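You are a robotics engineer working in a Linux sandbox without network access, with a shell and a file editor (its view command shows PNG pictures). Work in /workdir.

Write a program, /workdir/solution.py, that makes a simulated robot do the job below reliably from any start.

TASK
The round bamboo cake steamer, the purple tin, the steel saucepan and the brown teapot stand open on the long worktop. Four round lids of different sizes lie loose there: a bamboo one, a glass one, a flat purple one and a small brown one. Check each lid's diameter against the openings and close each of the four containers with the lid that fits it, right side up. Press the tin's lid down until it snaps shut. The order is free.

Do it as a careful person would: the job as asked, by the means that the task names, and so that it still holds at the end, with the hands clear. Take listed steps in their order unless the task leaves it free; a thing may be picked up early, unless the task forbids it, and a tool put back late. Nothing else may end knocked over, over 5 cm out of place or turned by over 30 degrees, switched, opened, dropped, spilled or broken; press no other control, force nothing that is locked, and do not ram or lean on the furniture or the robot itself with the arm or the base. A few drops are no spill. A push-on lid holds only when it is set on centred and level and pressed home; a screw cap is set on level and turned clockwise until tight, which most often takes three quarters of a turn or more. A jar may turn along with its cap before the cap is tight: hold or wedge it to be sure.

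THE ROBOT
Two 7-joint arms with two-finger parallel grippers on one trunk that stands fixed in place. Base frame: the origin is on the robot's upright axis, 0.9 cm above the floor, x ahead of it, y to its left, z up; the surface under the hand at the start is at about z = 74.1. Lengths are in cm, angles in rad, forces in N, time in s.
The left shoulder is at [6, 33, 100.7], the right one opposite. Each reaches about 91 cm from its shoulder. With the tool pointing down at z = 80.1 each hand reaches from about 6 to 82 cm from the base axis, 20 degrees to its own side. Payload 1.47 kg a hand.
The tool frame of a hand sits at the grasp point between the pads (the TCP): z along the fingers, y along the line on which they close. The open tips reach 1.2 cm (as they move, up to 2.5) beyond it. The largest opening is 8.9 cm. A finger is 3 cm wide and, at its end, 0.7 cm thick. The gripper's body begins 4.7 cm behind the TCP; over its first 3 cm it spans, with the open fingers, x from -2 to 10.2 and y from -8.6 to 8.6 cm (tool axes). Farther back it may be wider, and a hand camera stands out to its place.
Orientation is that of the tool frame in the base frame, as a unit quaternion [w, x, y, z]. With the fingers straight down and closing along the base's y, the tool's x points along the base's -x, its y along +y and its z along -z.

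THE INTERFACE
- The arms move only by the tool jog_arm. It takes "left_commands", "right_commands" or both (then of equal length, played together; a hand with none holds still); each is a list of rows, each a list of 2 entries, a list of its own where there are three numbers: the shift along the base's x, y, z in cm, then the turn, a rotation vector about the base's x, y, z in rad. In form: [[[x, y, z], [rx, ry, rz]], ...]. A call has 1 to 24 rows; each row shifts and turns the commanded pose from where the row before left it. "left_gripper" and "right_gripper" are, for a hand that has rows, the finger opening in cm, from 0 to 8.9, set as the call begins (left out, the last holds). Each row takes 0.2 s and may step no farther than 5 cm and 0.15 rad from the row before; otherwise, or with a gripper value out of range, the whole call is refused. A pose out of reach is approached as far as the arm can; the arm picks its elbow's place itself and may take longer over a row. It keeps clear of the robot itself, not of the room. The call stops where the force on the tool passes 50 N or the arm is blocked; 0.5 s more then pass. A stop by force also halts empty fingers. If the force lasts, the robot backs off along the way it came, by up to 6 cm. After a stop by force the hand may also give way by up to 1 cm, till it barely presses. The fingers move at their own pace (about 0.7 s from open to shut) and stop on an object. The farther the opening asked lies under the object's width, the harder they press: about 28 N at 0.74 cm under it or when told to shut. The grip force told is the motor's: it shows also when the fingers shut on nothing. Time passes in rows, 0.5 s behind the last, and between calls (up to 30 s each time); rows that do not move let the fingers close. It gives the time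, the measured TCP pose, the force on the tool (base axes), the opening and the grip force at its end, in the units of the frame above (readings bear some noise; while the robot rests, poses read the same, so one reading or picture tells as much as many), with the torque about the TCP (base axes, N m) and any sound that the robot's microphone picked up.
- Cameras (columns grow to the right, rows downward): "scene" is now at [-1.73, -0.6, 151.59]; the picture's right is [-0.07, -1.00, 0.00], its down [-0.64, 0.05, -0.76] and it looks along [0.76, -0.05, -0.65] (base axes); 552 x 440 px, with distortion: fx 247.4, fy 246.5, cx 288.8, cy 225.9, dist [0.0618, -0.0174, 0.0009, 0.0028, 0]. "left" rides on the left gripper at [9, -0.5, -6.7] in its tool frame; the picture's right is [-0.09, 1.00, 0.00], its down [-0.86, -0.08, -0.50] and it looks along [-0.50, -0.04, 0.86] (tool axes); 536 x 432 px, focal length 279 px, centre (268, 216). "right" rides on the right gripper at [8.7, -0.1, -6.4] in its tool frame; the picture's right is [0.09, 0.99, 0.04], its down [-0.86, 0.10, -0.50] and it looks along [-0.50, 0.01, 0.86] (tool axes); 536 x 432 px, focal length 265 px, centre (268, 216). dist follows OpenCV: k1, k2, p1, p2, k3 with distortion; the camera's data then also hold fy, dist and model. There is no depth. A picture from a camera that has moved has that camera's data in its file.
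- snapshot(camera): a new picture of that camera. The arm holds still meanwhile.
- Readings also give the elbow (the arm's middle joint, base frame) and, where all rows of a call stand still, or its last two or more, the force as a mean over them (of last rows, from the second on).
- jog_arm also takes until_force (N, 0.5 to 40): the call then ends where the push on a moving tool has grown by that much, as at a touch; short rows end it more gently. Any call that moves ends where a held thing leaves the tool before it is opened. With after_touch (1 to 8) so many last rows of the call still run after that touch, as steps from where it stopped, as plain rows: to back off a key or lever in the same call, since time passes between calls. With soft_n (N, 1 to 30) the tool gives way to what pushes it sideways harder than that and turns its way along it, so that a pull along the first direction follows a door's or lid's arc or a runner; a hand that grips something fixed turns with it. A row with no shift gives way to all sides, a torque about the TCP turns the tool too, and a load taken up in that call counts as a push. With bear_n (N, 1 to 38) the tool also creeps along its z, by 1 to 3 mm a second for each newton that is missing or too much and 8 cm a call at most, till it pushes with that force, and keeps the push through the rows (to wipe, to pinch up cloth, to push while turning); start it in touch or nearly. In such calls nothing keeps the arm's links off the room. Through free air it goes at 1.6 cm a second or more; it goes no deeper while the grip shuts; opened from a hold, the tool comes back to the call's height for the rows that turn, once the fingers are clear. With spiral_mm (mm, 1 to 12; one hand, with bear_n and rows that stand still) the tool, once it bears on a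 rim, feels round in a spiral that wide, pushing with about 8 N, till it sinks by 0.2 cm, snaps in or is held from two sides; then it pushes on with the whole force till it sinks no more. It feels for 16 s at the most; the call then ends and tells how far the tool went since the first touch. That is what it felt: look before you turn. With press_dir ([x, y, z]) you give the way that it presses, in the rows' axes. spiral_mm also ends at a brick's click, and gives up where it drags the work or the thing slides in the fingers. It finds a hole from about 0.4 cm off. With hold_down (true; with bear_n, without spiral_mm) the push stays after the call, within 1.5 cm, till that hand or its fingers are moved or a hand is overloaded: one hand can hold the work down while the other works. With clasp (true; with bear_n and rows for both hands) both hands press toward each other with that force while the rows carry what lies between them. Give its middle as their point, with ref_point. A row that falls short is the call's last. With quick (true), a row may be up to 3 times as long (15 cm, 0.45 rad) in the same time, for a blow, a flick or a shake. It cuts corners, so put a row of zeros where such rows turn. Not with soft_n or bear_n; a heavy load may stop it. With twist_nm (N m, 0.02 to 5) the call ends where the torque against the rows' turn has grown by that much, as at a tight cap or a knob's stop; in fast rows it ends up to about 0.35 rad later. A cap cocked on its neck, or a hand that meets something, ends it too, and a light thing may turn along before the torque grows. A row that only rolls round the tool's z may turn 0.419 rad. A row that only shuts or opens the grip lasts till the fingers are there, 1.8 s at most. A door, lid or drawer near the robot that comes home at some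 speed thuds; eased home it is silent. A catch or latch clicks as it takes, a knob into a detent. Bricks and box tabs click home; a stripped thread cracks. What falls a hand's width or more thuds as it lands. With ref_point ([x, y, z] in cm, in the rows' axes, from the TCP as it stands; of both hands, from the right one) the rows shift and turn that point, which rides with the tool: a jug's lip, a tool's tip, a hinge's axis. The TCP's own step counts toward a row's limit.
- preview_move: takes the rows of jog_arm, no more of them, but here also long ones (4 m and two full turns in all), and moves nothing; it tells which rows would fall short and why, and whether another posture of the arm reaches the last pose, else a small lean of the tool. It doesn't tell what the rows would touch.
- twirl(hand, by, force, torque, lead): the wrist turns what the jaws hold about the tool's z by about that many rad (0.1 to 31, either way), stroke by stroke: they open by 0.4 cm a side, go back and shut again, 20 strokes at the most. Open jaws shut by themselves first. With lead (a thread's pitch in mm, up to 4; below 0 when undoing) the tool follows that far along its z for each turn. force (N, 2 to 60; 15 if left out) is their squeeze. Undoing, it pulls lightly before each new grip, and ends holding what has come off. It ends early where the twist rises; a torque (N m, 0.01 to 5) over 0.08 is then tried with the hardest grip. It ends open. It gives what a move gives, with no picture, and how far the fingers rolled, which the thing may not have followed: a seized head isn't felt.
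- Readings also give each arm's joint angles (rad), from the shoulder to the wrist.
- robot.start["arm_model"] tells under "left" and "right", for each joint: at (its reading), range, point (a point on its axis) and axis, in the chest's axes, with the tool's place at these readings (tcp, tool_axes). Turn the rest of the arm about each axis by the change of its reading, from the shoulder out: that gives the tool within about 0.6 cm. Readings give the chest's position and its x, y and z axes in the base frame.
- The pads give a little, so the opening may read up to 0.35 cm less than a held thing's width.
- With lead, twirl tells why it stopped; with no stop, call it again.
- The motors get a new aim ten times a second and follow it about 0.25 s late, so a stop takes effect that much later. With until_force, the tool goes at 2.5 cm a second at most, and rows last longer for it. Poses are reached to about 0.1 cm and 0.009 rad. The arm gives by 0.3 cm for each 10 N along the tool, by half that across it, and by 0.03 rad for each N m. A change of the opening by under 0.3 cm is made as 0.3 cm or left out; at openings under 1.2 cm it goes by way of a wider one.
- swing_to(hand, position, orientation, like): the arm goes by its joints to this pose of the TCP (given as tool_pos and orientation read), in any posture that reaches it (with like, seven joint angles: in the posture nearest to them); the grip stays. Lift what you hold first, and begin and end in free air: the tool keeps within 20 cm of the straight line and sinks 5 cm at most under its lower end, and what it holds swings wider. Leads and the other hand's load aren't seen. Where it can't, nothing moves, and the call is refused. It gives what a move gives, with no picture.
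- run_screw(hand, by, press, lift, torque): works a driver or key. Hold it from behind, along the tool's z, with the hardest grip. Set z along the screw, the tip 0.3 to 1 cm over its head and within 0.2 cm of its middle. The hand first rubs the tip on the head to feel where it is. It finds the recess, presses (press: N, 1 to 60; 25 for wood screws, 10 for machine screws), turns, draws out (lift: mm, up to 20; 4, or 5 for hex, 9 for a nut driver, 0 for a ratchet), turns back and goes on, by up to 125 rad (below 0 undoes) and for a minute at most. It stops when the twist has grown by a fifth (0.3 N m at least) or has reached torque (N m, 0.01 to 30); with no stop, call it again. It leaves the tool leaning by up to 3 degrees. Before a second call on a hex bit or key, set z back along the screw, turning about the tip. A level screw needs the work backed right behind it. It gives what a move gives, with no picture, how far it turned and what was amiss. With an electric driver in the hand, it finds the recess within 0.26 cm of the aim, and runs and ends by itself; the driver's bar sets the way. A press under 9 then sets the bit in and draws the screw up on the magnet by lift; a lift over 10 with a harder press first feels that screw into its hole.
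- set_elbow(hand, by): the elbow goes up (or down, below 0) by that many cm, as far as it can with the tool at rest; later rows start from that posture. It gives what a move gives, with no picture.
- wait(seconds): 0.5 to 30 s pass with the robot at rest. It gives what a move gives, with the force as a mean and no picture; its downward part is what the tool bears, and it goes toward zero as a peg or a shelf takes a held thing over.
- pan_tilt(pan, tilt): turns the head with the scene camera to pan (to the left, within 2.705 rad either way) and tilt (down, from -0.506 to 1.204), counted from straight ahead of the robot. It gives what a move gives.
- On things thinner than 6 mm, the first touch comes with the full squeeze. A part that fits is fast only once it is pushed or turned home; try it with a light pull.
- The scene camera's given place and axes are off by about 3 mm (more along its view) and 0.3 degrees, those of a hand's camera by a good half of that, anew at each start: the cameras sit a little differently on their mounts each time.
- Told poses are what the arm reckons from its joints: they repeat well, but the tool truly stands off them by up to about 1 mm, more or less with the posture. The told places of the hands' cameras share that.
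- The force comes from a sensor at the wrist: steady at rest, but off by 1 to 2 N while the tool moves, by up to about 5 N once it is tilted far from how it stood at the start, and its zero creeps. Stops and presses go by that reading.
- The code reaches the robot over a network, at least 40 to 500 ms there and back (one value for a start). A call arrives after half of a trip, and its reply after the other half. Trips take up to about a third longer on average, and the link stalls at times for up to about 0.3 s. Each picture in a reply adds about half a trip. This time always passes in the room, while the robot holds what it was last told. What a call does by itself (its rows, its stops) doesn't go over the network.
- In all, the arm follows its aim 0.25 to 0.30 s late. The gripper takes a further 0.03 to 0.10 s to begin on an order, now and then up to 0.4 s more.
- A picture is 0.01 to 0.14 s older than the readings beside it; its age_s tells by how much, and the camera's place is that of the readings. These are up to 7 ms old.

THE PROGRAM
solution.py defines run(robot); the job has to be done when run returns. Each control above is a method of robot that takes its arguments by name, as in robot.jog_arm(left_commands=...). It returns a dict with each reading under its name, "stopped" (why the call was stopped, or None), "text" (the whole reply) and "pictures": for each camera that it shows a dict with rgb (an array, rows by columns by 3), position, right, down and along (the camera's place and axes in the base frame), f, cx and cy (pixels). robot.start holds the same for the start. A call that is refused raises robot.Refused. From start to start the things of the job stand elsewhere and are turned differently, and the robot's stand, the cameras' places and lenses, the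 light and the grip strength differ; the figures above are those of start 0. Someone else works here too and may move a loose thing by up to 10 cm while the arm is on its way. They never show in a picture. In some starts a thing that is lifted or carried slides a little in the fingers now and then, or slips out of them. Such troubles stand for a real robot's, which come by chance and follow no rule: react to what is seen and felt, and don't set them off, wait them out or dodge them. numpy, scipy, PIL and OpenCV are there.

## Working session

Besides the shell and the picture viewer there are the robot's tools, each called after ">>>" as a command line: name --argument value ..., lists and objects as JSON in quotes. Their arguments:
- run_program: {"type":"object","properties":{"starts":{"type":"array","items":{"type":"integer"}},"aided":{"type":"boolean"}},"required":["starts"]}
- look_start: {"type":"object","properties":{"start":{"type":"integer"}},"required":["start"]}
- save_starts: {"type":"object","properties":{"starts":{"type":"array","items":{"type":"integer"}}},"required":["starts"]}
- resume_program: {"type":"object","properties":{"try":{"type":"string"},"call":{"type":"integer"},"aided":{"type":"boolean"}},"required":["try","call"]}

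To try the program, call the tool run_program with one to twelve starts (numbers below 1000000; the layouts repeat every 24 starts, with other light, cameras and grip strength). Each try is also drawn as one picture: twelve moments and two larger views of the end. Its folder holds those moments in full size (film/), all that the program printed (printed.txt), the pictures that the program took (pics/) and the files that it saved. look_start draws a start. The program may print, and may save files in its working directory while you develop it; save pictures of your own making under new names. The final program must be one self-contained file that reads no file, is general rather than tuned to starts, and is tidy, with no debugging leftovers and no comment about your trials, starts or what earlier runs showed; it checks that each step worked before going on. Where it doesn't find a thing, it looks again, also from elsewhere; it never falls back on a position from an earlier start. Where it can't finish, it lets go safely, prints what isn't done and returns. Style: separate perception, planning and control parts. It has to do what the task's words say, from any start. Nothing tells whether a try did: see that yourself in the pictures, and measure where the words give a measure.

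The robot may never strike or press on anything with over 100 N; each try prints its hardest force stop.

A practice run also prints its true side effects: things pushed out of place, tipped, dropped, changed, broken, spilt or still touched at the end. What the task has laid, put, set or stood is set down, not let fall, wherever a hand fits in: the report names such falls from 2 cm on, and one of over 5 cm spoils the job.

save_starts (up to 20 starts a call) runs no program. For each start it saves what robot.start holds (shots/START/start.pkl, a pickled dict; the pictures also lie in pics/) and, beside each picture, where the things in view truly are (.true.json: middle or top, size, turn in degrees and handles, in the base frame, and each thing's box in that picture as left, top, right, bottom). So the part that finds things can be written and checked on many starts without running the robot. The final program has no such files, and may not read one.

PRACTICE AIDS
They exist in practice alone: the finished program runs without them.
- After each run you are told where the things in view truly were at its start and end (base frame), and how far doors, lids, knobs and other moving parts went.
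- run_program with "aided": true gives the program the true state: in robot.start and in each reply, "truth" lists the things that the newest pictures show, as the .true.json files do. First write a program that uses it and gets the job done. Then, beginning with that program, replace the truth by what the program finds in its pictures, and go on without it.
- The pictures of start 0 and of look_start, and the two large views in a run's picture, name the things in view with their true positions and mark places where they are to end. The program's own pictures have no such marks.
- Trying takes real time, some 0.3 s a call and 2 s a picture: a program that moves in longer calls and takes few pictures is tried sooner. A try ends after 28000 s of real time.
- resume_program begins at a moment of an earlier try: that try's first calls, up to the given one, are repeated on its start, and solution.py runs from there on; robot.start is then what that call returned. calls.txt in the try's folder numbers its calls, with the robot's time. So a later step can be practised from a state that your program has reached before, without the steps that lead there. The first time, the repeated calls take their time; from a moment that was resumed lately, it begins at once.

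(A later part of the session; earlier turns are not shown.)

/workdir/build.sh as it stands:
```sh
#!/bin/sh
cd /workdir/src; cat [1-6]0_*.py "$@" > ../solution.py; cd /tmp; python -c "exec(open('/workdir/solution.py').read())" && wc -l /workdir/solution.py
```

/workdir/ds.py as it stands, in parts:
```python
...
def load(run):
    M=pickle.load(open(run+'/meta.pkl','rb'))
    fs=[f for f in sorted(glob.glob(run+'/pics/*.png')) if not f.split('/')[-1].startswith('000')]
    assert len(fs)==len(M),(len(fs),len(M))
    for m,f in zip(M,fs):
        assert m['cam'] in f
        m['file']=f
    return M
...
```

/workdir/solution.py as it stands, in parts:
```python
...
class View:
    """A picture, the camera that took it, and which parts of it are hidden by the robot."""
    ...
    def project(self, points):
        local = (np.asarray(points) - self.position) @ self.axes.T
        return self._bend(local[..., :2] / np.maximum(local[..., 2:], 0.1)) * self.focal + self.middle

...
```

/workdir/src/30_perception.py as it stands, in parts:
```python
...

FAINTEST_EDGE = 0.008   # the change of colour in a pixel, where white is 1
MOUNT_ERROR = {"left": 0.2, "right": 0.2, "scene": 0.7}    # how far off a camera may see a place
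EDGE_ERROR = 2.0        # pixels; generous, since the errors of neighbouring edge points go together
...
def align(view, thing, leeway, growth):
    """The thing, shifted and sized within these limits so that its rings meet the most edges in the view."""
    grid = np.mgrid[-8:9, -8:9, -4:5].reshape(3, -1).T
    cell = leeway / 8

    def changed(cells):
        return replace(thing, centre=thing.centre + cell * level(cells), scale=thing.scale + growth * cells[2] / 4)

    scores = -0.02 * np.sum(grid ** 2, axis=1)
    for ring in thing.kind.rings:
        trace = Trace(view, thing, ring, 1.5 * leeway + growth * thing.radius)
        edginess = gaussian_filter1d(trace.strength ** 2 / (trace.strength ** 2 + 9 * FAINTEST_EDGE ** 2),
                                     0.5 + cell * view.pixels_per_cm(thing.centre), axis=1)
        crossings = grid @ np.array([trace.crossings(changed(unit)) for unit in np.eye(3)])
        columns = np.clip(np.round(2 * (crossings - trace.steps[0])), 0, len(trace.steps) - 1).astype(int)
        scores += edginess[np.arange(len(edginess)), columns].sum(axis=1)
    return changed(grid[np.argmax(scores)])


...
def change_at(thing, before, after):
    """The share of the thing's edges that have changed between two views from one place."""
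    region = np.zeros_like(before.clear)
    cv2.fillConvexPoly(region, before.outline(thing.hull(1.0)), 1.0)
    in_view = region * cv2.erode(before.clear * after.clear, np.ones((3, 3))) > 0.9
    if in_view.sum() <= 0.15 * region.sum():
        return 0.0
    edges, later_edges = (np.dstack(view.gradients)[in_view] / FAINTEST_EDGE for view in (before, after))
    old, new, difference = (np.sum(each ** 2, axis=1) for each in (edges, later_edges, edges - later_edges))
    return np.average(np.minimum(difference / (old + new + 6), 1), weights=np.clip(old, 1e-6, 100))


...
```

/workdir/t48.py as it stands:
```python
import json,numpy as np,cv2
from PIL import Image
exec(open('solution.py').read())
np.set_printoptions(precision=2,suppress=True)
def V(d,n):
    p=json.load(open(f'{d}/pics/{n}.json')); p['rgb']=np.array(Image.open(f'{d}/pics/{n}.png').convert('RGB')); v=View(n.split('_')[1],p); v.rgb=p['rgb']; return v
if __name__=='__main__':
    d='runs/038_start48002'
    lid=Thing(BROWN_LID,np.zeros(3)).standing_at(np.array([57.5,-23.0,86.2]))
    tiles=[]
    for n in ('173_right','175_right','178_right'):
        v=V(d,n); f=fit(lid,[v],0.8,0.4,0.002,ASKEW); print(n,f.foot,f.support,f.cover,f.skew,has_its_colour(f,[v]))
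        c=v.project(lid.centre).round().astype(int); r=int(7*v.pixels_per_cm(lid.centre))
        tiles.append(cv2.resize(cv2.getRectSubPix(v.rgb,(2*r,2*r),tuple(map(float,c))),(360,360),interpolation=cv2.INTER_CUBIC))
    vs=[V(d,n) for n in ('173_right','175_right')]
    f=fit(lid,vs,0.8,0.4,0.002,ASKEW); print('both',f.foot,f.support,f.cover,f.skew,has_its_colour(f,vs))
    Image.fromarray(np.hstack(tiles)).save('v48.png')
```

```bash
cd /workdir && cat e48.py d48.py; ls runs | tail -5
```

```text
import pickle,sys,json,glob,os
import numpy as np
from PIL import Image
src=open('solution.py').read().replace("    weights = np.array([trace.ring.radius","    LAST[:]=[(t.view.camera,t.ring.on_knob,h.sum(),t.in_view.sum()) for t,h in zip(traces,hits)]\n    weights = np.array([trace.ring.radius")
for a,b in eval(sys.argv[1]) if len(sys.argv)>1 else []: assert a in src; src=src.replace(a,b)
LAST=[]; exec(src); np.set_printoptions(precision=2,suppress=True,linewidth=200)
def V(d,n):
    p=json.load(open(f'{d}/pics/{n}.json')); p['rgb']=np.array(Image.open(f'{d}/pics/{n}.png').convert('RGB')); return View(n.split('_')[1],p)
D=[e for e in pickle.load(open('d48.pkl','rb')) if not e['d'].endswith('021_start2')]; R={}
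for e in D:
    lid=Thing(BROWN_LID,np.zeros(3)).standing_at(e['foot'])
    e['open']=[os.path.basename(p)[:-4] for p in sorted(glob.glob(e['d']+'/pics/*.png'))][3:6]
    for k in ('ins','sur','last','open'):
        vs=[V(e['d'],n) for n in e[k]]
        f=fit(lid,vs,0.8,0.4,0.002,ASKEW)
        s=lambda kn: sum(h for c,o,h,n in LAST if o==kn)/max(1,sum(n for c,o,h,n in LAST if o==kn))
        R.setdefault(k,[]).append((f.support,s(False),s(True),f.skew,f.foot[2]-lid.foot[2]))
for k,r in R.items():
    r=np.sort(np.array(r),axis=0); I=[0,1,2,len(r)//2] if k!='open' else [len(r)//2,-3,-2,-1]
    print(k,'sup',r[I,0],'edge',r[I,1],'knob',r[I,2],'skew',r[[len(r)//2,-2,-1],3],'dz',r[[0,len(r)//2,-2,-1],4])
import glob,pickle,os,re
from t48 import *
pots={}
for f in sorted(glob.glob('runs/0[12]*/meta.pkl')):
    s=int(re.search(r'start(\d+)',f).group(1)); M=pickle.load(open(f,'rb'))
    for m in M[:6]:
        if 'teapot' in m.get('truth',{}):
            t=m['truth']['teapot']; pots[s%24]=np.array(t['centre'])+0.4*heading(t['yaw']*DEG); break
D=[]
for d in sorted(glob.glob('runs/02[1-5]_*')+glob.glob('runs/03[348]_*')):
    s=int(d.split('start')[1]); foot=pots[s%24]+4.85*UP
    N=[os.path.basename(p)[:-4] for p in sorted(glob.glob(d+'/pics/*.png'))][3:]
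    cams=[n.split('_')[1][0] for n in N]; pos=[np.array(json.load(open(f'{d}/pics/{n}.json'))['position']) for n in N]
    ins=[i for i in range(len(N)-4) if ''.join(cams[i:i+5])=='rrlrs' and level_distance(pos[i],foot)<6 and 19<pos[i][2]-foot[2]<29]
    if not ins: print('skip',d); continue
    i=ins[0]
    D.append(dict(d=d,foot=foot,ins=N[i:i+2],sur=N[i+2:i+5],last=N[-3:],open=N[:3]))
pickle.dump(D,open('d48.pkl','wb')); print(len(D))
038_start48007
038_start48008
038_start48009
038_start48010
038_start48011
```

```bash
cd /workdir && python - <<'E'
p='src/30_perception.py'; s=open(p).read()
s=s.replace("FAINTEST_EDGE = 0.008   # the change of colour in a pixel, where white is 1\n",
"FAINTEST_EDGE = 0.004   # the change of colour in a pixel, where white is 1\nDISTINCT_EDGE = 0.008\n")
s=s.replace("9 * FAINTEST_EDGE ** 2","9 * DISTINCT_EDGE ** 2").replace("[in_view] / FAINTEST_EDGE","[in_view] / DISTINCT_EDGE")
open(p,'w').write(s)
E
./build.sh; grep -n "_EDGE" solution.py; awk 'length>120' solution.py; OMP_NUM_THREADS=1 python e48.py; head -30 t27.py; ls shots | wc -l
```

```text
1513 /workdir/solution.py
294:FAINTEST_EDGE = 0.004   # the change of colour in a pixel, where white is 1
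295:DISTINCT_EDGE = 0.008
437:        return self.in_view & (peaks[best] > FAINTEST_EDGE), steps[best[1]] + between / 4
459:        edginess = gaussian_filter1d(trace.strength ** 2 / (trace.strength ** 2 + 9 * DISTINCT_EDGE ** 2),
622:    edges, later_edges = (np.dstack(view.gradients)[in_view] / DISTINCT_EDGE for view in (before, after))
ins sup [0.57 0.58 0.59 0.8 ] edge [0.5  0.52 0.53 0.78] knob [0.74 0.76 0.77 0.93] skew [0.07 0.18 0.23] dz [-0.59  0.07  0.47  0.56]
sur sup [0.58 0.65 0.69 0.83] edge [0.54 0.62 0.68 0.82] knob [0.72 0.74 0.74 0.85] skew [0.08 0.19 0.2 ] dz [-0.82 -0.27  0.07  0.18]
last sup [0.65 0.66 0.66 0.83] edge [0.62 0.65 0.65 0.83] knob [0.71 0.71 0.73 0.83] skew [0.09 0.19 0.21] dz [-0.75 -0.26  0.2   0.47]
open sup [0.54 0.65 0.65 0.65] edge [0.55 0.68 0.69 0.7 ] knob [0.44 0.57 0.58 0.61] skew [0.23 0.5  0.52] dz [-0.96 -0.39  0.31  0.4 ]
from lay import *
import collections
rng=np.random.default_rng(1)
PAIR={STEAMER:BAMBOO_LID,SAUCEPAN:GLASS_LID,TEAPOT:BROWN_LID,TIN:PURPLE_LID}
tot=collections.Counter(); bad=collections.Counter()
for s,L in LAY.items():
  for mk in LIDS+CONTAINERS:
    n=0
    while n<3:
        L2=dict(L); sh=rng.uniform(5,10)*heading(rng.uniform(0,6.3)); t=L2[mk]=L[mk].shifted(sh)
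        c=mk if mk in CONTAINERS else next(k for k,v in PAIR.items() if v==mk)
        for k in CONTAINERS[:CONTAINERS.index(c)]: L2[PAIR[k]]=L2[PAIR[k]].seated_on(L2[k])
        if t.centre[0]-t.kind.body[0]<33 or any(level_distance(t.centre,o.centre)<t.kind.body[0]+o.kind.body[0]+0.5 for k,o in L2.items() if k!=mk): continue
        n+=1; tot[mk.name]+=1
        for c in CONTAINERS[CONTAINERS.index(c):]:
            l=PAIR[c]
            if mk not in(c,l) and l!=BROWN_LID: L2[l]=L2[l].seated_on(L2[c]); continue
            try: choose_grasp(L2[l],L2[c],cylinders([o for k,o in L2.items() if k!=l]))
            except StepFailed: bad[mk.name,l.name]+=1; print(s,mk.name,sh[:2],t.centre[:2],'->',l.name)
            L2[l]=L2[l].seated_on(L2[c])
print(tot,bad)
36
```

>>> run_program --starts '[96012,96013,96014,96015,96016,96017,96018,96019,96020,96021,96022,96023]'

```text
start 96012: the program ran to its end; ended at 313 s after 256 calls; force stops 0; side effects: none; picture: runs/039_start96012/film.png
truly, at the start (base frame, cm): steamer lid middle [49.3, 37.6, 78.4], turned 0.0 degrees; bamboo steamer middle [71.7, 21.8, 79.4], turned -95.0 degrees; purple milk powder tin middle [73.4, 3.8, 84.2], turned -87.0 degrees; teapot lid middle [61.4, 1.1, 77.8], turned -85.0 degrees; teapot middle [56.7, -31.2, 81.7], turned -71.0 degrees; saucepan lid middle [51.6, -13.7, 78.7], turned -85.0 degrees; saucepan middle [86.1, -19.0, 80.7], turned -3.0 degrees; tin lid middle [47.8, 8.0, 76.4], turned -85.0 degrees
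truly, at the end (base frame, cm): steamer lid middle [71.7, 21.7, 84.7], turned -10.0 degrees; bamboo steamer middle [71.7, 21.8, 79.4], turned -95.0 degrees; purple milk powder tin middle [73.4, 3.9, 84.2], turned -87.0 degrees; teapot lid middle [51.5, -33.9, 88.7], turned -159.0 degrees; teapot middle [51.1, -33.7, 81.7], turned -70.0 degrees; saucepan lid middle [77.6, -18.5, 87.3], turned -96.0 degrees; saucepan middle [86.0, -19.0, 80.7], turned -3.0 degrees; measuring jug middle [60.8, -55.2, 83.0], turned -68.0 degrees; spray bottle middle [72.4, 52.2, 89.3], turned -33.0 degrees
truly, parts that move: spray bottle trigger turns from 0 (shut) to 20 (open) degrees: -0 at the start, -0 to -0 on the way, -0 at the end; dish soap pump slides from 0 (shut) to 13 (open) mm: -0 at the start, -0 to -0 on the way, -0 at the end; top drawer slides from 0 (shut) to 380 (open) mm: 0 at the start, 0 to 0 on the way, 0 at the end; right sink cupboard door turns from 0 (shut) to 88 (open) degrees: 0 at the start, 0 to 0 on the way, 0 at the end; rice cooker heat dial turns from 210 (shut) to 0 (open) degrees: 210 at the start, 210 to 210 on the way, 210 at the end; dial turns from 0 (shut) to 355 (open) degrees: 0 at the start, 0 to 0 on the way, 0 at the end; middle drawer slides from 0 (shut) to 380 (open) mm: 0 at the start, 0 to 0 on the way, 0 at the end; food cupboard door turns from 0 (shut) to 88 (open) degrees: 0 at the start, 0 to 0 on the way, 0 at the end
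Closing the steamer.
The steamer (20.0 cm) is closed with the bamboo lid (19.9 cm).
Closing the saucepan.
That did not work: the teapot seems to have been moved.
Closing the saucepan.
The saucepan (17.9 cm) is closed with the glass lid (18.0 cm).
Closing the teapot.
The teapot (7.7 cm) is closed with the brown lid (8.6 cm).
Closing the tin.
The tin (11.6 cm) is closed with the purple lid (12.8 cm).
All four containers are closed.

start 96013: the program ran to its end; ended at 375 s after 254 calls; force stops 0; side effects: none; picture: runs/039_start96013/film.png
truly, at the start (base frame, cm): steamer lid middle [51.6, 36.3, 78.5], turned 27.0 degrees; bamboo steamer middle [78.9, 16.9, 79.5], turned -87.0 degrees; purple milk powder tin middle [78.0, -1.1, 84.3], turned 178.0 degrees; teapot lid middle [65.3, -2.0, 77.9], turned -88.0 degrees; teapot middle [54.7, -36.6, 81.9], turned -84.0 degrees; saucepan lid middle [54.7, -16.3, 78.9], turned -88.0 degrees; saucepan middle [89.8, -24.7, 80.8], turned -4.0 degrees; tin lid middle [52.1, 5.6, 76.5], turned -88.0 degrees
truly, at the end (base frame, cm): steamer lid middle [78.8, 16.9, 84.8], turned -13.0 degrees; bamboo steamer middle [78.9, 16.9, 79.5], turned -87.0 degrees; purple milk powder tin middle [77.9, -1.0, 84.3], turned 178.0 degrees; teapot lid middle [54.8, -37.0, 88.8], turned -158.0 degrees; teapot middle [54.7, -36.6, 81.9], turned -84.0 degrees; saucepan lid middle [81.4, -24.1, 87.5], turned -56.0 degrees; saucepan middle [89.8, -24.7, 80.8], turned -4.0 degrees; tin lid middle [77.9, -1.0, 92.4], turned -88.0 degrees; measuring jug middle [66.8, -51.1, 83.2], turned -102.0 degrees
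truly, parts that move: spray bottle trigger turns from 0 (shut) to 20 (open) degrees: -0 at the start, -0 to -0 on the way, -0 at the end; dish soap pump slides from 0 (shut) to 13 (open) mm: -0 at the start, -0 to -0 on the way, -0 at the end; top drawer slides from 0 (shut) to 380 (open) mm: 0 at the start, 0 to 0 on the way, 0 at the end; right sink cupboard door turns from 0 (shut) to 88 (open) degrees: 0 at the start, 0 to 0 on the way, 0 at the end; rice cooker heat dial turns from 210 (shut) to 0 (open) degrees: 210 at the start, 210 to 210 on the way, 210 at the end; dial turns from 0 (shut) to 355 (open) degrees: 0 at the start, 0 to 0 on the way, 0 at the end; middle drawer slides from 0 (shut) to 380 (open) mm: 0 at the start, 0 to 0 on the way, 0 at the end; food cupboard door turns from 0 (shut) to 88 (open) degrees: 0 at the start, 0 to 0 on the way, 0 at the end
Closing the steamer.
The steamer (20.0 cm) is closed with the bamboo lid (20.0 cm).
Closing the saucepan.
The saucepan (17.9 cm) is closed with the glass lid (17.9 cm).
Closing the teapot.
The teapot (7.7 cm) is closed with the brown lid (8.6 cm).
Closing the tin.
The tin (11.6 cm) is closed with the purple lid (12.7 cm).
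All four containers are closed.

start 96014: the program ran to its end; ended at 311 s after 241 calls; force stops 0; side effects: none; picture: runs/039_start96014/film.png
truly, at the start (base frame, cm): steamer lid middle [51.2, 23.9, 76.6], turned -10.0 degrees; bamboo steamer middle [74.3, 9.9, 77.6], turned 164.0 degrees; purple milk powder tin middle [76.0, -7.3, 82.5], turned -95.0 degrees; teapot lid middle [61.2, -4.1, 76.1], turned -95.0 degrees; teapot middle [46.6, -34.7, 80.0], turned 18.0 degrees; saucepan lid middle [49.1, -17.1, 77.0], turned -95.0 degrees; saucepan middle [79.5, -30.5, 79.0], turned -4.0 degrees; tin lid middle [49.0, 5.0, 74.7], turned -95.0 degrees
truly, at the end (base frame, cm): steamer lid middle [74.2, 9.9, 83.0], turned -19.0 degrees; bamboo steamer middle [74.3, 9.9, 77.6], turned 164.0 degrees; purple milk powder tin middle [76.0, -7.3, 82.5], turned -95.0 degrees; teapot lid middle [47.0, -34.8, 87.0], turned -125.0 degrees; teapot middle [46.6, -34.7, 80.0], turned 18.0 degrees; saucepan lid middle [71.1, -30.0, 85.6], turned -113.0 degrees; saucepan middle [79.5, -30.5, 79.0], turned -4.0 degrees; measuring jug middle [46.9, -59.3, 81.3], turned -61.0 degrees
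truly, parts that move: dish soap pump slides from 0 (shut) to 13 (open) mm: -0 at the start, -0 to -0 on the way, -0 at the end; top drawer slides from 0 (shut) to 380 (open) mm: 0 at the start, 0 to 0 on the way, 0 at the end; middle drawer slides from 0 (shut) to 380 (open) mm: 0 at the start, 0 to 0 on the way, 0 at the end; right sink cupboard door turns from 0 (shut) to 88 (open) degrees: 0 at the start, 0 to 0 on the way, 0 at the end; rice cooker heat dial turns from 210 (shut) to 0 (open) degrees: 210 at the start, 210 to 210 on the way, 210 at the end; dial turns from 0 (shut) to 355 (open) degrees: 0 at the start, 0 to 0 on the way, 0 at the end; food cupboard door turns from 0 (shut) to 88 (open) degrees: 0 at the start, 0 to 0 on the way, 0 at the end
Closing the steamer.
The steamer (20.0 cm) is closed with the bamboo lid (20.1 cm).
Closing the saucepan.
The saucepan (17.9 cm) is closed with the glass lid (17.9 cm).
Closing the teapot.
The teapot (7.7 cm) is closed with the brown lid (8.6 cm).
Closing the tin.
The tin (11.6 cm) is closed with the purple lid (12.8 cm).
All four containers are closed.

start 96015: the program ran to its end; ended at 370 s after 263 calls; force stops 0; side effects: none; picture: runs/039_start96015/film.png
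truly, at the start (base frame, cm): steamer lid middle [48.8, 41.0, 77.6], turned 22.0 degrees; bamboo steamer middle [71.8, 21.1, 78.6], turned -80.0 degrees; purple milk powder tin middle [75.0, -2.5, 83.4], turned -106.0 degrees; teapot lid middle [59.4, 2.3, 77.0], turned -92.0 degrees; teapot middle [47.0, -30.8, 81.0], turned -171.0 degrees; saucepan lid middle [47.9, -11.3, 78.0], turned -92.0 degrees; saucepan middle [79.9, -22.5, 79.9], turned 2.0 degrees; tin lid middle [46.6, 10.7, 75.6], turned -92.0 degrees
truly, at the end (base frame, cm): steamer lid middle [71.9, 21.1, 83.9], turned -10.0 degrees; bamboo steamer middle [71.8, 21.1, 78.6], turned -80.0 degrees; purple milk powder tin middle [75.0, -2.5, 83.4], turned -106.0 degrees; teapot lid middle [46.9, -31.0, 87.9], turned -122.0 degrees; teapot middle [47.0, -30.8, 81.0], turned -171.0 degrees; saucepan lid middle [71.5, -22.8, 86.6], turned -110.0 degrees; saucepan middle [79.9, -22.5, 79.9], turned 2.0 degrees; measuring jug middle [50.1, -47.9, 82.3], turned -55.0 degrees
truly, parts that move: dish soap pump slides from 0 (shut) to 13 (open) mm: -0 at the start, -0 to -0 on the way, -0 at the end; top drawer slides from 0 (shut) to 380 (open) mm: 0 at the start, 0 to 0 on the way, 0 at the end; spray bottle trigger turns from 0 (shut) to 20 (open) degrees: -0 at the start, -0 to -0 on the way, -0 at the end; right sink cupboard door turns from 0 (shut) to 88 (open) degrees: 0 at the start, 0 to 0 on the way, 0 at the end; rice cooker heat dial turns from 210 (shut) to 0 (open) degrees: 210 at the start, 210 to 210 on the way, 210 at the end; dial turns from 0 (shut) to 355 (open) degrees: 0 at the start, 0 to 0 on the way, 0 at the end; middle drawer slides from 0 (shut) to 380 (open) mm: 0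 at the start, 0 to 0 on the way, 0 at the end; food cupboard door turns from 0 (shut) to 88 (open) degrees: 0 at the start, 0 to 0 on the way, 0 at the end
Closing the steamer.
That did not work: the bamboo lid seems to have been moved.
Closing the steamer.
The steamer (20.0 cm) is closed with the bamboo lid (20.1 cm).
Closing the saucepan.
The saucepan (18.0 cm) is closed with the glass lid (17.9 cm).
Closing the teapot.
The teapot (7.6 cm) is closed with the brown lid (8.6 cm).
Closing the tin.
The tin (11.6 cm) is closed with the purple lid (12.8 cm).
All four containers are closed.

start 96016: the program ran to its end; ended at 355 s after 265 calls; force stops 0; side effects: none; picture: runs/039_start96016/film.png
truly, at the start (base frame, cm): steamer lid middle [48.9, 38.0, 77.7], turned 169.0 degrees; bamboo steamer middle [73.6, 20.1, 78.7], turned -102.0 degrees; purple milk powder tin middle [73.1, -1.5, 83.5], turned -94.0 degrees; teapot lid middle [58.7, 3.6, 77.1], turned -72.0 degrees; teapot middle [46.8, -30.0, 81.1], turned -179.0 degrees; saucepan lid middle [46.4, -11.7, 78.0], turned -94.0 degrees; saucepan middle [80.5, -22.8, 80.0], turned -12.0 degrees; tin lid middle [45.9, 10.4, 75.7], turned -94.0 degrees
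truly, at the end (base frame, cm): steamer lid middle [73.6, 20.0, 84.0], turned 169.0 degrees; bamboo steamer middle [73.6, 20.1, 78.7], turned -102.0 degrees; purple milk powder tin middle [73.1, -1.5, 83.5], turned -94.0 degrees; teapot lid middle [46.6, -30.1, 88.0], turned -113.0 degrees; teapot middle [46.8, -30.0, 81.1], turned -179.0 degrees; saucepan lid middle [72.3, -21.1, 86.6], turned -111.0 degrees; saucepan middle [80.5, -22.9, 80.0], turned -12.0 degrees; measuring jug middle [48.2, -55.5, 82.4], turned -68.0 degrees; spray bottle middle [72.0, 54.7, 88.6], turned -72.0 degrees
truly, parts that move: spray bottle trigger turns from 0 (shut) to 20 (open) degrees: -0 at the start, -0 to -0 on the way, -0 at the end; dish soap pump slides from 0 (shut) to 13 (open) mm: -0 at the start, -0 to -0 on the way, -0 at the end; top drawer slides from 0 (shut) to 380 (open) mm: 0 at the start, 0 to 0 on the way, 0 at the end; right sink cupboard door turns from 0 (shut) to 88 (open) degrees: 0 at the start, 0 to 0 on the way, 0 at the end; rice cooker heat dial turns from 210 (shut) to 0 (open) degrees: 210 at the start, 210 to 210 on the way, 210 at the end; dial turns from 0 (shut) to 355 (open) degrees: 0 at the start, 0 to 0 on the way, 0 at the end; middle drawer slides from 0 (shut) to 380 (open) mm: 0 at the start, 0 to 0 on the way, 0 at the end; food cupboard door turns from 0 (shut) to 88 (open) degrees: 0 at the start, 0 to 0 on the way, 0 at the end
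Closing the steamer.
The steamer (20.0 cm) is closed with the bamboo lid (20.1 cm).
Closing the saucepan.
The saucepan (17.8 cm) is closed with the glass lid (17.9 cm).
Closing the teapot.
That did not work: the brown lid seems to have been moved.
Closing the teapot.
The teapot (7.7 cm) is closed with the brown lid (8.6 cm).
Closing the tin.
The tin (11.6 cm) is closed with the purple lid (12.8 cm).
All four containers are closed.

start 96017: the program ran to its end; ended at 358 s after 240 calls; force stops 0; side effects: none; picture: runs/039_start96017/film.png
truly, at the start (base frame, cm): steamer lid middle [45.4, 41.4, 77.8], turned 20.0 degrees; bamboo steamer middle [72.6, 30.1, 78.8], turned -76.0 degrees; purple milk powder tin middle [75.4, 11.6, 83.6], turned -37.0 degrees; teapot lid middle [60.9, 10.9, 77.2], turned -84.0 degrees; teapot middle [53.5, -25.4, 81.1], turned -76.0 degrees; saucepan lid middle [51.4, -4.2, 78.1], turned -84.0 degrees; saucepan middle [85.3, -10.8, 80.1], turned -1.0 degrees; tin lid middle [47.1, 17.5, 75.8], turned -84.0 degrees
truly, at the end (base frame, cm): steamer lid middle [72.6, 30.0, 84.1], turned -2.0 degrees; bamboo steamer middle [72.6, 30.1, 78.8], turned -76.0 degrees; purple milk powder tin middle [75.4, 11.6, 83.6], turned -37.0 degrees; teapot lid middle [53.6, -25.7, 88.1], turned -121.0 degrees; teapot middle [53.5, -25.4, 81.1], turned -75.0 degrees; saucepan lid middle [76.9, -10.7, 86.7], turned -106.0 degrees; saucepan middle [85.3, -10.8, 80.1], turned -1.0 degrees; measuring jug middle [68.1, -41.7, 82.4], turned -63.0 degrees; tin lid middle [75.4, 11.6, 91.7], turned -83.0 degrees
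truly, parts that move: top drawer slides from 0 (shut) to 380 (open) mm: 0 at the start, 0 to 0 on the way, 0 at the end; right sink cupboard door turns from 0 (shut) to 88 (open) degrees: 0 at the start, 0 to 0 on the way, 0 at the end; middle drawer slides from 0 (shut) to 380 (open) mm: 0 at the start, 0 to 0 on the way, 0 at the end; dish soap pump slides from 0 (shut) to 13 (open) mm: -0 at the start, -0 to -0 on the way, -0 at the end; rice cooker heat dial turns from 210 (shut) to 0 (open) degrees: 210 at the start, 210 to 210 on the way, 210 at the end; dial turns from 0 (shut) to 355 (open) degrees: 0 at the start, 0 to 0 on the way, 0 at the end; food cupboard door turns from 0 (shut) to 88 (open) degrees: 0 at the start, 0 to 0 on the way, 0 at the end
Closing the steamer.
The steamer (20.0 cm) is closed with the bamboo lid (20.0 cm).
Closing the saucepan.
The saucepan (17.9 cm) is closed with the glass lid (18.0 cm).
Closing the teapot.
The teapot (7.7 cm) is closed with the brown lid (8.6 cm).
Closing the tin.
The tin (11.5 cm) is closed with the purple lid (12.8 cm).
All four containers are closed.

start 96018: the program ran to its end; ended at 351 s after 256 calls; force stops 0; side effects: none; picture: runs/039_start96018/film.png
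truly, at the start (base frame, cm): steamer lid middle [47.3, 42.1, 78.2], turned 94.0 degrees; bamboo steamer middle [70.6, 23.9, 79.2], turned -75.0 degrees; purple milk powder tin middle [74.7, 5.0, 84.0], turned -128.0 degrees; teapot lid middle [60.8, 4.2, 77.7], turned -84.0 degrees; teapot middle [54.8, -32.7, 81.6], turned -90.0 degrees; saucepan lid middle [51.5, -11.0, 78.6], turned -84.0 degrees; saucepan middle [87.2, -16.6, 80.5], turned -2.0 degrees; tin lid middle [47.0, 10.7, 76.3], turned -84.0 degrees
truly, at the end (base frame, cm): steamer lid middle [70.7, 23.8, 84.5], turned -8.0 degrees; bamboo steamer middle [70.6, 23.9, 79.2], turned -75.0 degrees; purple milk powder tin middle [66.9, 6.9, 84.0], turned -131.0 degrees; teapot lid middle [55.0, -33.3, 88.6], turned -140.0 degrees; teapot middle [54.8, -32.7, 81.6], turned -91.0 degrees; saucepan lid middle [78.7, -16.3, 87.2], turned -89.0 degrees; saucepan middle [87.1, -16.6, 80.5], turned -2.0 degrees; spray bottle trigger middle [63.3, 58.3, 98.2], turned to -0.0 degrees (shut 0.0, open 20.0); measuring jug middle [68.0, -45.7, 82.9], turned -103.0 degrees; spray bottle middle [66.3, 56.3, 89.1], turned -33.0 degrees; tin lid middle [66.9, 6.9, 92.2], turned -83.0 degrees
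truly, parts that move: spray bottle trigger turns from 0 (shut) to 20 (open) degrees: -0 at the start, -0 to -0 on the way, -0 at the end; top drawer slides from 0 (shut) to 380 (open) mm: 0 at the start, 0 to 0 on the way, 0 at the end; right sink cupboard door turns from 0 (shut) to 88 (open) degrees: 0 at the start, 0 to 0 on the way, 0 at the end; dish soap pump slides from 0 (shut) to 13 (open) mm: -0 at the start, -0 to -0 on the way, -0 at the end; rice cooker heat dial turns from 210 (shut) to 0 (open) degrees: 210 at the start, 210 to 210 on the way, 210 at the end; dial turns from 0 (shut) to 355 (open) degrees: 0 at the start, 0 to 0 on the way, 0 at the end; middle drawer slides from 0 (shut) to 380 (open) mm: 0 at the start, 0 to 0 on the way, 0 at the end; food cupboard door turns from 0 (shut) to 88 (open) degrees: 0 at the start, 0 to 0 on the way, 0 at the end
Closing the steamer.
The steamer (20.1 cm) is closed with the bamboo lid (20.1 cm).
Closing the saucepan.
The saucepan (17.9 cm) is closed with the glass lid (18.0 cm).
Closing the teapot.
The teapot (7.7 cm) is closed with the brown lid (8.6 cm).
Closing the tin.
That did not work: the tin seems to have been moved.
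Closing the tin.
The tin (11.6 cm) is closed with the purple lid (12.8 cm).
All four containers are closed.

start 96019: the program ran to its end; ended at 309 s after 241 calls; force stops 0; side effects: none; picture: runs/039_start96019/film.png
truly, at the start (base frame, cm): steamer lid middle [48.5, 33.2, 77.2], turned 20.0 degrees; bamboo steamer middle [76.1, 18.5, 78.2], turned -94.0 degrees; purple milk powder tin middle [79.6, -1.9, 83.1], turned -87.0 degrees; teapot lid middle [66.0, 0.9, 76.7], turned -82.0 degrees; teapot middle [59.5, -33.0, 80.6], turned -78.0 degrees; saucepan lid middle [54.2, -15.2, 77.6], turned -87.0 degrees; saucepan middle [87.7, -23.3, 79.5], turned -8.0 degrees; tin lid middle [51.1, 6.7, 75.3], turned -87.0 degrees
truly, at the end (base frame, cm): steamer lid middle [76.1, 18.4, 83.6], turned -12.0 degrees; bamboo steamer middle [76.1, 18.5, 78.2], turned -94.0 degrees; purple milk powder tin middle [79.6, -1.9, 83.1], turned -87.0 degrees; teapot lid middle [59.5, -33.1, 87.6], turned -124.0 degrees; teapot middle [59.5, -33.0, 80.6], turned -79.0 degrees; saucepan lid middle [79.4, -22.2, 86.2], turned -58.0 degrees; saucepan middle [87.7, -23.3, 79.5], turned -8.0 degrees; spray bottle trigger middle [67.6, 56.2, 97.2], turned to -0.0 degrees (shut 0.0, open 20.0); spray bottle middle [69.0, 52.8, 88.1], turned -68.0 degrees; measuring jug middle [68.7, -53.1, 81.9], turned -86.0 degrees
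truly, parts that move: spray bottle trigger turns from 0 (shut) to 20 (open) degrees: -0 at the start, -0 to -0 on the way, -0 at the end; dish soap pump slides from 0 (shut) to 13 (open) mm: -0 at the start, -0 to -0 on the way, -0 at the end; top drawer slides from 0 (shut) to 380 (open) mm: 0 at the start, 0 to 0 on the way, 0 at the end; right sink cupboard door turns from 0 (shut) to 88 (open) degrees: 0 at the start, 0 to 0 on the way, 0 at the end; rice cooker heat dial turns from 210 (shut) to 0 (open) degrees: 210 at the start, 210 to 210 on the way, 210 at the end; dial turns from 0 (shut) to 355 (open) degrees: 0 at the start, 0 to 0 on the way, 0 at the end; middle drawer slides from 0 (shut) to 380 (open) mm: 0 at the start, 0 to 0 on the way, 0 at the end; food cupboard door turns from 0 (shut) to 88 (open) degrees: 0 at the start, 0 to 0 on the way, 0 at the end
Closing the steamer.
The steamer (20.0 cm) is closed with the bamboo lid (20.1 cm).
Closing the saucepan.
The saucepan (18.0 cm) is closed with the glass lid (17.9 cm).
Closing the teapot.
The teapot (7.7 cm) is closed with the brown lid (8.6 cm).
Closing the tin.
The tin (11.7 cm) is closed with the purple lid (12.8 cm).
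All four containers are closed.

start 96020: the program ran to its end; ended at 347 s after 260 calls; force stops 0; side effects: none; picture: runs/039_start96020/film.png
truly, at the start (base frame, cm): steamer lid middle [57.5, 34.1, 77.5], turned 101.0 degrees; bamboo steamer middle [80.6, 18.9, 78.5], turned -89.0 degrees; purple milk powder tin middle [78.8, -5.6, 83.4], turned 94.0 degrees; teapot lid middle [65.5, 3.2, 77.0], turned 173.0 degrees; teapot middle [51.9, -31.5, 80.9], turned -102.0 degrees; saucepan lid middle [53.5, -12.6, 77.9], turned -94.0 degrees; saucepan middle [85.8, -25.3, 79.9], turned -13.0 degrees; tin lid middle [53.1, 9.5, 75.6], turned -94.0 degrees
truly, at the end (base frame, cm): steamer lid middle [80.6, 18.8, 83.9], turned 169.0 degrees; bamboo steamer middle [80.6, 18.9, 78.5], turned -89.0 degrees; purple milk powder tin middle [78.8, -5.6, 83.4], turned 94.0 degrees; teapot lid middle [52.1, -31.9, 87.9], turned 145.0 degrees; teapot middle [51.9, -31.5, 80.9], turned -102.0 degrees; saucepan lid middle [77.7, -23.5, 86.5], turned -110.0 degrees; saucepan middle [85.8, -25.3, 79.9], turned -13.0 degrees; measuring jug middle [60.8, -56.5, 82.2], turned -120.0 degrees
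truly, parts that move: spray bottle trigger turns from 0 (shut) to 20 (open) degrees: -0 at the start, -0 to -0 on the way, -0 at the end; dish soap pump slides from 0 (shut) to 13 (open) mm: -0 at the start, -0 to -0 on the way, -0 at the end; top drawer slides from 0 (shut) to 380 (open) mm: 0 at the start, 0 to 0 on the way, 0 at the end; right sink cupboard door turns from 0 (shut) to 88 (open) degrees: 0 at the start, 0 to 0 on the way, 0 at the end; middle drawer slides from 0 (shut) to 380 (open) mm: 0 at the start, 0 to 0 on the way, 0 at the end; rice cooker heat dial turns from 210 (shut) to 0 (open) degrees: 210 at the start, 210 to 210 on the way, 210 at the end; dial turns from 0 (shut) to 355 (open) degrees: 0 at the start, 0 to 0 on the way, 0 at the end
Closing the steamer.
The steamer (20.1 cm) is closed with the bamboo lid (20.1 cm).
Closing the saucepan.
That did not work: the glass lid seems to have been moved.
Closing the saucepan.
The saucepan (18.0 cm) is closed with the glass lid (18.0 cm).
Closing the teapot.
The teapot (7.7 cm) is closed with the brown lid (8.6 cm).
Closing the tin.
The tin (11.6 cm) is closed with the purple lid (12.8 cm).
All four containers are closed.

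start 96021: the program ran to its end; ended at 325 s after 255 calls; force stops 0; side effects: none; picture: runs/039_start96021/film.png
truly, at the start (base frame, cm): steamer lid middle [54.7, 25.5, 78.0], turned 70.0 degrees; bamboo steamer middle [77.9, 5.7, 79.0], turned -94.0 degrees; purple milk powder tin middle [75.8, -13.7, 83.8], turned 172.0 degrees; teapot lid middle [63.6, -10.5, 77.4], turned -96.0 degrees; teapot middle [48.0, -43.0, 81.4], turned -179.0 degrees; saucepan lid middle [51.1, -23.2, 78.3], turned -96.0 degrees; saucepan middle [84.8, -36.3, 80.3], turned -17.0 degrees; tin lid middle [51.5, -1.1, 76.0], turned -96.0 degrees
truly, at the end (base frame, cm): steamer lid middle [78.1, 5.9, 84.3], turned -21.0 degrees; bamboo steamer middle [77.9, 5.7, 79.0], turned -94.0 degrees; purple milk powder tin middle [75.7, -13.6, 83.8], turned 172.0 degrees; teapot lid middle [47.9, -43.1, 88.3], turned -152.0 degrees; teapot middle [48.0, -43.0, 81.4], turned -179.0 degrees; saucepan lid middle [76.7, -34.0, 87.0], turned -109.0 degrees; saucepan middle [84.8, -36.3, 80.3], turned -17.0 degrees; tin lid middle [75.7, -13.6, 91.9], turned -98.0 degrees; spray bottle middle [79.0, 44.6, 88.9], turned -139.0 degrees; blunt wok scraper middle [88.3, 28.4, 76.4], turned 4.0 degrees
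truly, parts that move: top drawer slides from 0 (shut) to 380 (open) mm: 0 at the start, 0 to 0 on the way, 0 at the end; dish soap pump slides from 0 (shut) to 13 (open) mm: -0 at the start, -0 to -0 on the way, -0 at the end; right sink cupboard door turns from 0 (shut) to 88 (open) degrees: 0 at the start, 0 to 0 on the way, 0 at the end; dial turns from 0 (shut) to 355 (open) degrees: 0 at the start, 0 to 0 on the way, 0 at the end; rice cooker heat dial turns from 210 (shut) to 0 (open) degrees: 210 at the start, 210 to 210 on the way, 210 at the end; middle drawer slides from 0 (shut) to 380 (open) mm: 0 at the start, 0 to 0 on the way, 0 at the end; food cupboard door turns from 0 (shut) to 88 (open) degrees: 0 at the start, 0 to 0 on the way, 0 at the end
Closing the steamer.
The steamer (20.0 cm) is closed with the bamboo lid (20.0 cm).
Closing the saucepan.
The saucepan (18.0 cm) is closed with the glass lid (17.9 cm).
Closing the teapot.
The teapot (7.6 cm) is closed with the brown lid (8.6 cm).
Closing the tin.
The tin (11.5 cm) is closed with the purple lid (12.7 cm).
All four containers are closed.

start 96022: the program ran to its end; ended at 372 s after 270 calls; force stops 0; side effects: none; picture: runs/039_start96022/film.png
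truly, at the start (base frame, cm): steamer lid middle [50.9, 34.2, 77.7], turned 113.0 degrees; bamboo steamer middle [75.5, 21.9, 78.7], turned -70.0 degrees; purple milk powder tin middle [79.2, 1.3, 83.5], turned -89.0 degrees; teapot lid middle [64.1, 3.0, 77.1], turned -89.0 degrees; teapot middle [55.7, -29.1, 81.1], turned -86.0 degrees; saucepan lid middle [53.4, -11.1, 78.0], turned -89.0 degrees; saucepan middle [85.9, -20.7, 80.0], turned 3.0 degrees; tin lid middle [51.0, 10.8, 75.7], turned -89.0 degrees
truly, at the end (base frame, cm): steamer lid middle [75.5, 22.0, 84.0], turned 171.0 degrees; bamboo steamer middle [75.5, 21.9, 78.7], turned -70.0 degrees; purple milk powder tin middle [79.2, 1.2, 83.5], turned -89.0 degrees; teapot lid middle [55.8, -29.4, 88.0], turned -131.0 degrees; teapot middle [55.7, -29.1, 81.1], turned -86.0 degrees; saucepan lid middle [77.6, -21.1, 86.6], turned -44.0 degrees; saucepan middle [85.9, -20.7, 80.0], turned 3.0 degrees; measuring jug middle [66.6, -53.6, 82.4], turned -35.0 degrees
truly, parts that move: spray bottle trigger turns from 0 (shut) to 20 (open) degrees: -0 at the start, -0 to -0 on the way, -0 at the end; dish soap pump slides from 0 (shut) to 13 (open) mm: -0 at the start, -0 to -0 on the way, -0 at the end; top drawer slides from 0 (shut) to 380 (open) mm: 0 at the start, 0 to 0 on the way, 0 at the end; right sink cupboard door turns from 0 (shut) to 88 (open) degrees: 0 at the start, 0 to 0 on the way, 0 at the end; middle drawer slides from 0 (shut) to 380 (open) mm: 0 at the start, 0 to 0 on the way, 0 at the end; rice cooker heat dial turns from 210 (shut) to 0 (open) degrees: 210 at the start, 210 to 210 on the way, 210 at the end; dial turns from 0 (shut) to 355 (open) degrees: 0 at the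 start, 0 to 0 on the way, 0 at the end; food cupboard door turns from 0 (shut) to 88 (open) degrees: 0 at the start, 0 to 0 on the way, 0 at the end
Closing the steamer.
The steamer (20.0 cm) is closed with the bamboo lid (20.0 cm).
Closing the saucepan.
The saucepan (17.8 cm) is closed with the glass lid (17.9 cm).
Closing the teapot.
That did not work: stopped in row 6 (right hand): the held thing left the tool; the commanded pose is now the measured one.
Closing the teapot.
The teapot (7.7 cm) is closed with the brown lid (8.6 cm).
Closing the tin.
The tin (11.6 cm) is closed with the purple lid (12.8 cm).
All four containers are closed.

start 96023: the program ran to its end; ended at 487 s after 315 calls; force stops 0; side effects: none; picture: runs/039_start96023/film.png
truly, at the start (base frame, cm): steamer lid middle [47.8, 42.5, 77.2], turned 176.0 degrees; bamboo steamer middle [70.5, 27.6, 78.2], turned -103.0 degrees; purple milk powder tin middle [71.9, 6.0, 83.0], turned -94.0 degrees; teapot lid middle [59.0, 7.5, 76.6], turned -87.0 degrees; teapot middle [48.1, -29.2, 80.5], turned 0.0 degrees; saucepan lid middle [48.7, -7.0, 77.5], turned -87.0 degrees; saucepan middle [80.5, -14.5, 79.5], turned 1.0 degrees; tin lid middle [45.6, 14.9, 75.2], turned -87.0 degrees; measuring jug middle [54.9, -46.3, 81.9], turned -28.0 degrees
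truly, at the end (base frame, cm): steamer lid middle [70.6, 27.6, 83.5], turned 175.0 degrees; bamboo steamer middle [70.5, 27.6, 78.2], turned -103.0 degrees; purple milk powder tin middle [71.9, 6.0, 83.0], turned -94.0 degrees; teapot lid middle [48.6, -29.4, 87.5], turned -133.0 degrees; teapot middle [48.1, -29.2, 80.5], turned 0.0 degrees; saucepan lid middle [72.2, -14.7, 86.1], turned -99.0 degrees; saucepan middle [80.5, -14.5, 79.5], turned 1.0 degrees; measuring jug middle [54.9, -46.3, 81.9], turned -28.0 degrees
truly, parts that move: dish soap pump slides from 0 (shut) to 13 (open) mm: -0 at the start, -0 to -0 on the way, -0 at the end; top drawer slides from 0 (shut) to 380 (open) mm: 0 at the start, 0 to 0 on the way, 0 at the end; spray bottle trigger turns from 0 (shut) to 20 (open) degrees: -0 at the start, -0 to -0 on the way, -0 at the end; right sink cupboard door turns from 0 (shut) to 88 (open) degrees: 0 at the start, 0 to 0 on the way, 0 at the end; rice cooker heat dial turns from 210 (shut) to 0 (open) degrees: 210 at the start, 210 to 210 on the way, 210 at the end; dial turns from 0 (shut) to 355 (open) degrees: 0 at the start, 0 to 0 on the way, 0 at the end; middle drawer slides from 0 (shut) to 380 (open) mm: 0 at the start, 0 to 0 on the way, 0 at the end; food cupboard door turns from 0 (shut) to 88 (open) degrees: 0 at the start, 0 to 0 on the way, 0 at the end
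Closing the steamer.
The steamer (20.0 cm) is closed with the bamboo lid (19.9 cm).
Closing the saucepan.
That did not work: the glass lid seems to have been moved.
Closing the saucepan.
That did not work: the saucepan seems to have been moved.
Closing the saucepan.
The saucepan (17.9 cm) is closed with the glass lid (18.0 cm).
Closing the teapot.
The teapot (7.7 cm) is closed with the brown lid (8.6 cm).
Closing the tin.
The tin (11.6 cm) is closed with the purple lid (12.8 cm).
All four containers are closed.
```

```bash
cd /workdir && ls runs/039_start96023 runs/039_start96023/film; tail -25 runs/039_start96023/calls.txt | cut -c1-220; python - <<'E'
import glob,json,re
import numpy as np
from PIL import Image
exec(open('/workdir/solution.py').read())
T={96012:(73.4,3.9,84.2),96013:(77.9,-1,84.3),96014:(76,-7.3,82.5),96015:(75,-2.5,83.4),96016:(73.1,-1.5,83.5),96017:(75.4,11.6,83.6),96018:(66.9,6.9,84),96019:(79.6,-1.9,83.1),96020:(78.8,-5.6,83.4),96021:(75.7,-13.6,83.8),96022:(79.2,1.2,83.5),96023:(71.9,6,83)}
M=Image.new('RGB',(1500,4*260))
for i,(s,t) in enumerate(T.items()):
    f=sorted(glob.glob(f'runs/039_start{s}/pics/*scene.png'))[-1]
    p=json.load(open(f[:-4]+'.json')); im=Image.open(f).convert('RGB'); p['rgb']=np.array(im)
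    u,v=View('scene',p).project(np.array([t[0]-8,t[1]-2,t[2]]))
    M.paste(im.crop((int(u-125),int(v-65),int(u+125),int(v+65))).resize((500,260),Image.LANCZOS),(500*(i%3),260*(i//3)))
M.save('v/end039.png')
E
```

```text
runs/039_start96023:
calls.txt
film
film.png
pics
printed.txt
solution.py

runs/039_start96023/film:
00_0s.png
01_57s.png
02_96s.png
03_148s.png
04_187s.png
05_251s.png
06_288s.png
07_323s.png
08_362s.png
09_412s.png
10_445s.png
11_487s.png
291 448.5 s jog_arm
292 451.6 s jog_arm
293 453.2 s jog_arm
294 455.2 s jog_arm
295 455.5 s snapshot
296 457.5 s jog_arm
297 457.8 s snapshot
298 460.0 s jog_arm
299 460.3 s snapshot
300 463.0 s jog_arm
301 466.8 s jog_arm
302 468.6 s jog_arm
303 470.0 s jog_arm
304 471.4 s jog_arm
305 472.8 s jog_arm
306 474.2 s jog_arm
307 475.6 s jog_arm
308 477.0 s jog_arm
309 479.3 s jog_arm
310 480.7 s jog_arm
311 483.9 s jog_arm
312 485.5 s swing_to
313 485.8 s snapshot
314 486.3 s snapshot
315 486.8 s snapshot
```

View /workdir/v/end039.png

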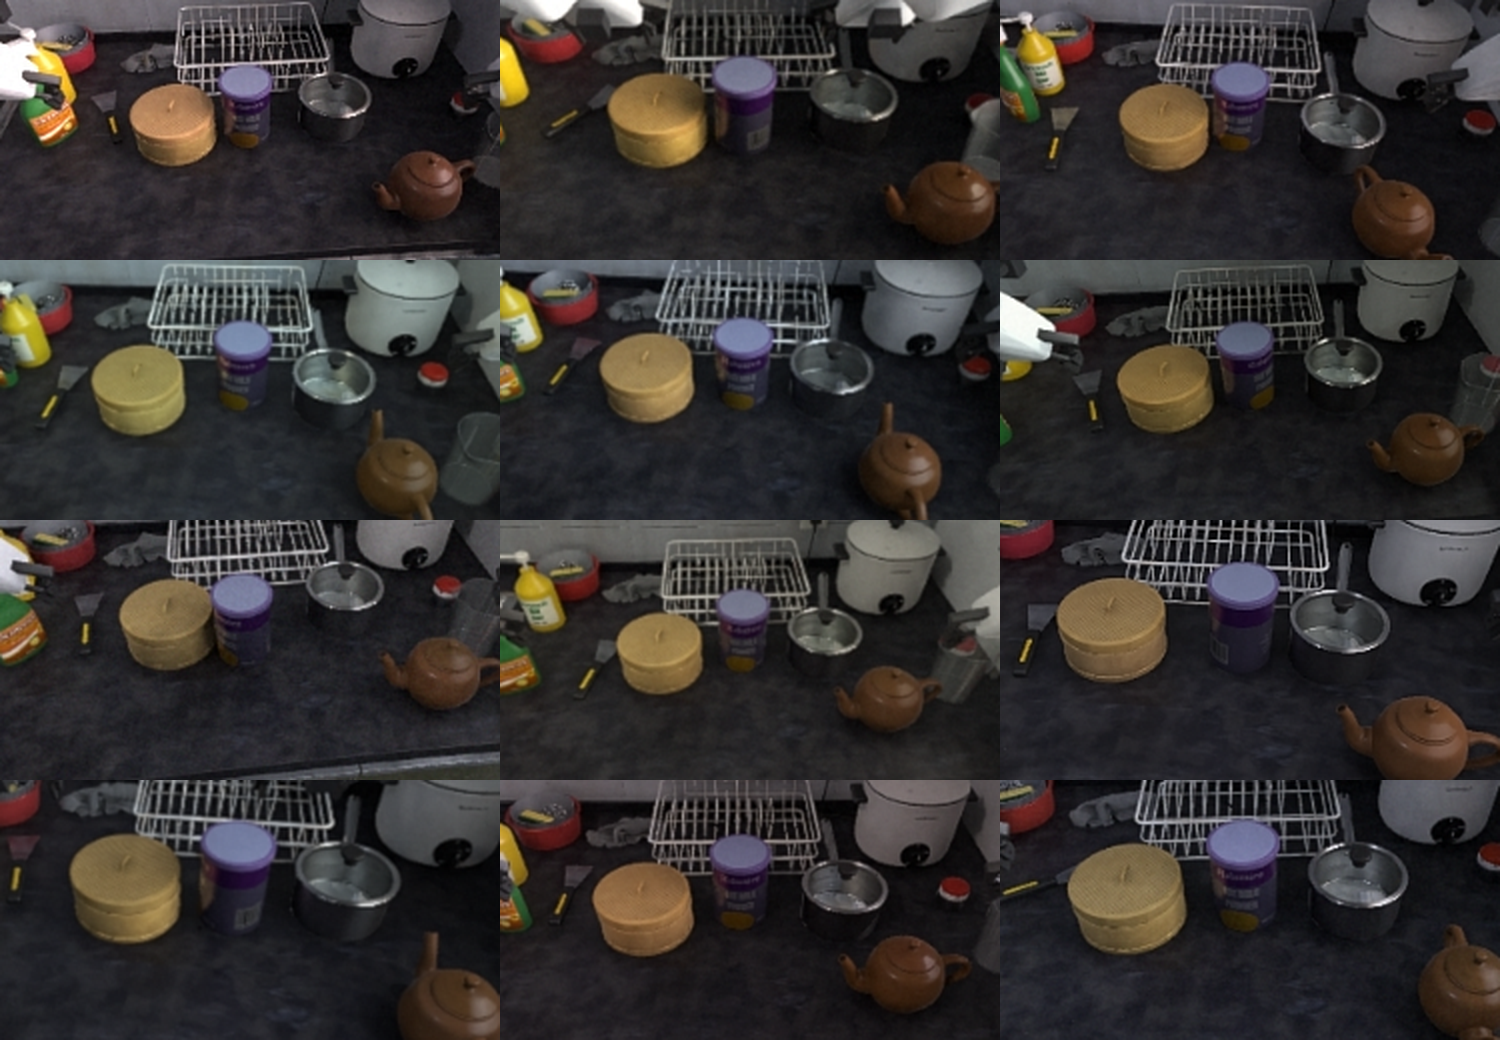

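>>> run_program --starts '[48002]'

```text
start 48002: the program ran to its end; ended at 308 s after 241 calls; force stops 0; side effects: none; picture: runs/040_start48002/film.png
truly, at the start (base frame, cm): steamer lid middle [51.5, 33.4, 78.1], turned -177.0 degrees; bamboo steamer middle [75.5, 28.2, 79.1], turned -68.0 degrees; purple milk powder tin middle [79.1, 10.3, 83.9], turned -92.0 degrees; teapot lid middle [66.0, 11.3, 77.5], turned -87.0 degrees; teapot middle [57.5, -23.0, 81.4], turned -79.0 degrees; saucepan lid middle [55.0, -6.4, 78.4], turned -86.0 degrees; saucepan middle [89.6, -14.4, 80.4], turned 5.0 degrees; tin lid middle [51.6, 15.5, 76.1], turned -86.0 degrees
truly, at the end (base frame, cm): steamer lid middle [75.5, 28.2, 84.4], turned 176.0 degrees; bamboo steamer middle [75.5, 28.2, 79.1], turned -68.0 degrees; purple milk powder tin middle [79.2, 10.3, 83.9], turned -92.0 degrees; teapot lid middle [57.5, -23.0, 88.4], turned -126.0 degrees; teapot middle [57.5, -23.0, 81.4], turned -79.0 degrees; saucepan lid middle [81.3, -15.1, 87.0], turned -12.0 degrees; saucepan middle [89.6, -14.4, 80.4], turned 5.0 degrees; measuring jug middle [68.4, -45.2, 82.8], turned -32.0 degrees
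truly, parts that move: top drawer slides from 0 (shut) to 380 (open) mm: 0 at the start, 0 to 0 on the way, 0 at the end; middle drawer slides from 0 (shut) to 380 (open) mm: -0 at the start, -0 to -0 on the way, -0 at the end; right sink cupboard door turns from 0 (shut) to 88 (open) degrees: 0 at the start, 0 to 0 on the way, 0 at the end; dish soap pump slides from 0 (shut) to 13 (open) mm: -0 at the start, -0 to -0 on the way, -0 at the end; rice cooker heat dial turns from 210 (shut) to 0 (open) degrees: 210 at the start, 210 to 210 on the way, 210 at the end; dial turns from 0 (shut) to 355 (open) degrees: 0 at the start, 0 to 0 on the way, 0 at the end; food cupboard door turns from 0 (shut) to 88 (open) degrees: 0 at the start, 0 to 0 on the way, 0 at the end
Closing the steamer.
The steamer (20.0 cm) is closed with the bamboo lid (19.9 cm).
Closing the saucepan.
The saucepan (17.9 cm) is closed with the glass lid (18.0 cm).
Closing the teapot.
The teapot (7.7 cm) is closed with the brown lid (8.6 cm).
Closing the tin.
The tin (11.5 cm) is closed with the purple lid (12.8 cm).
All four containers are closed.
```

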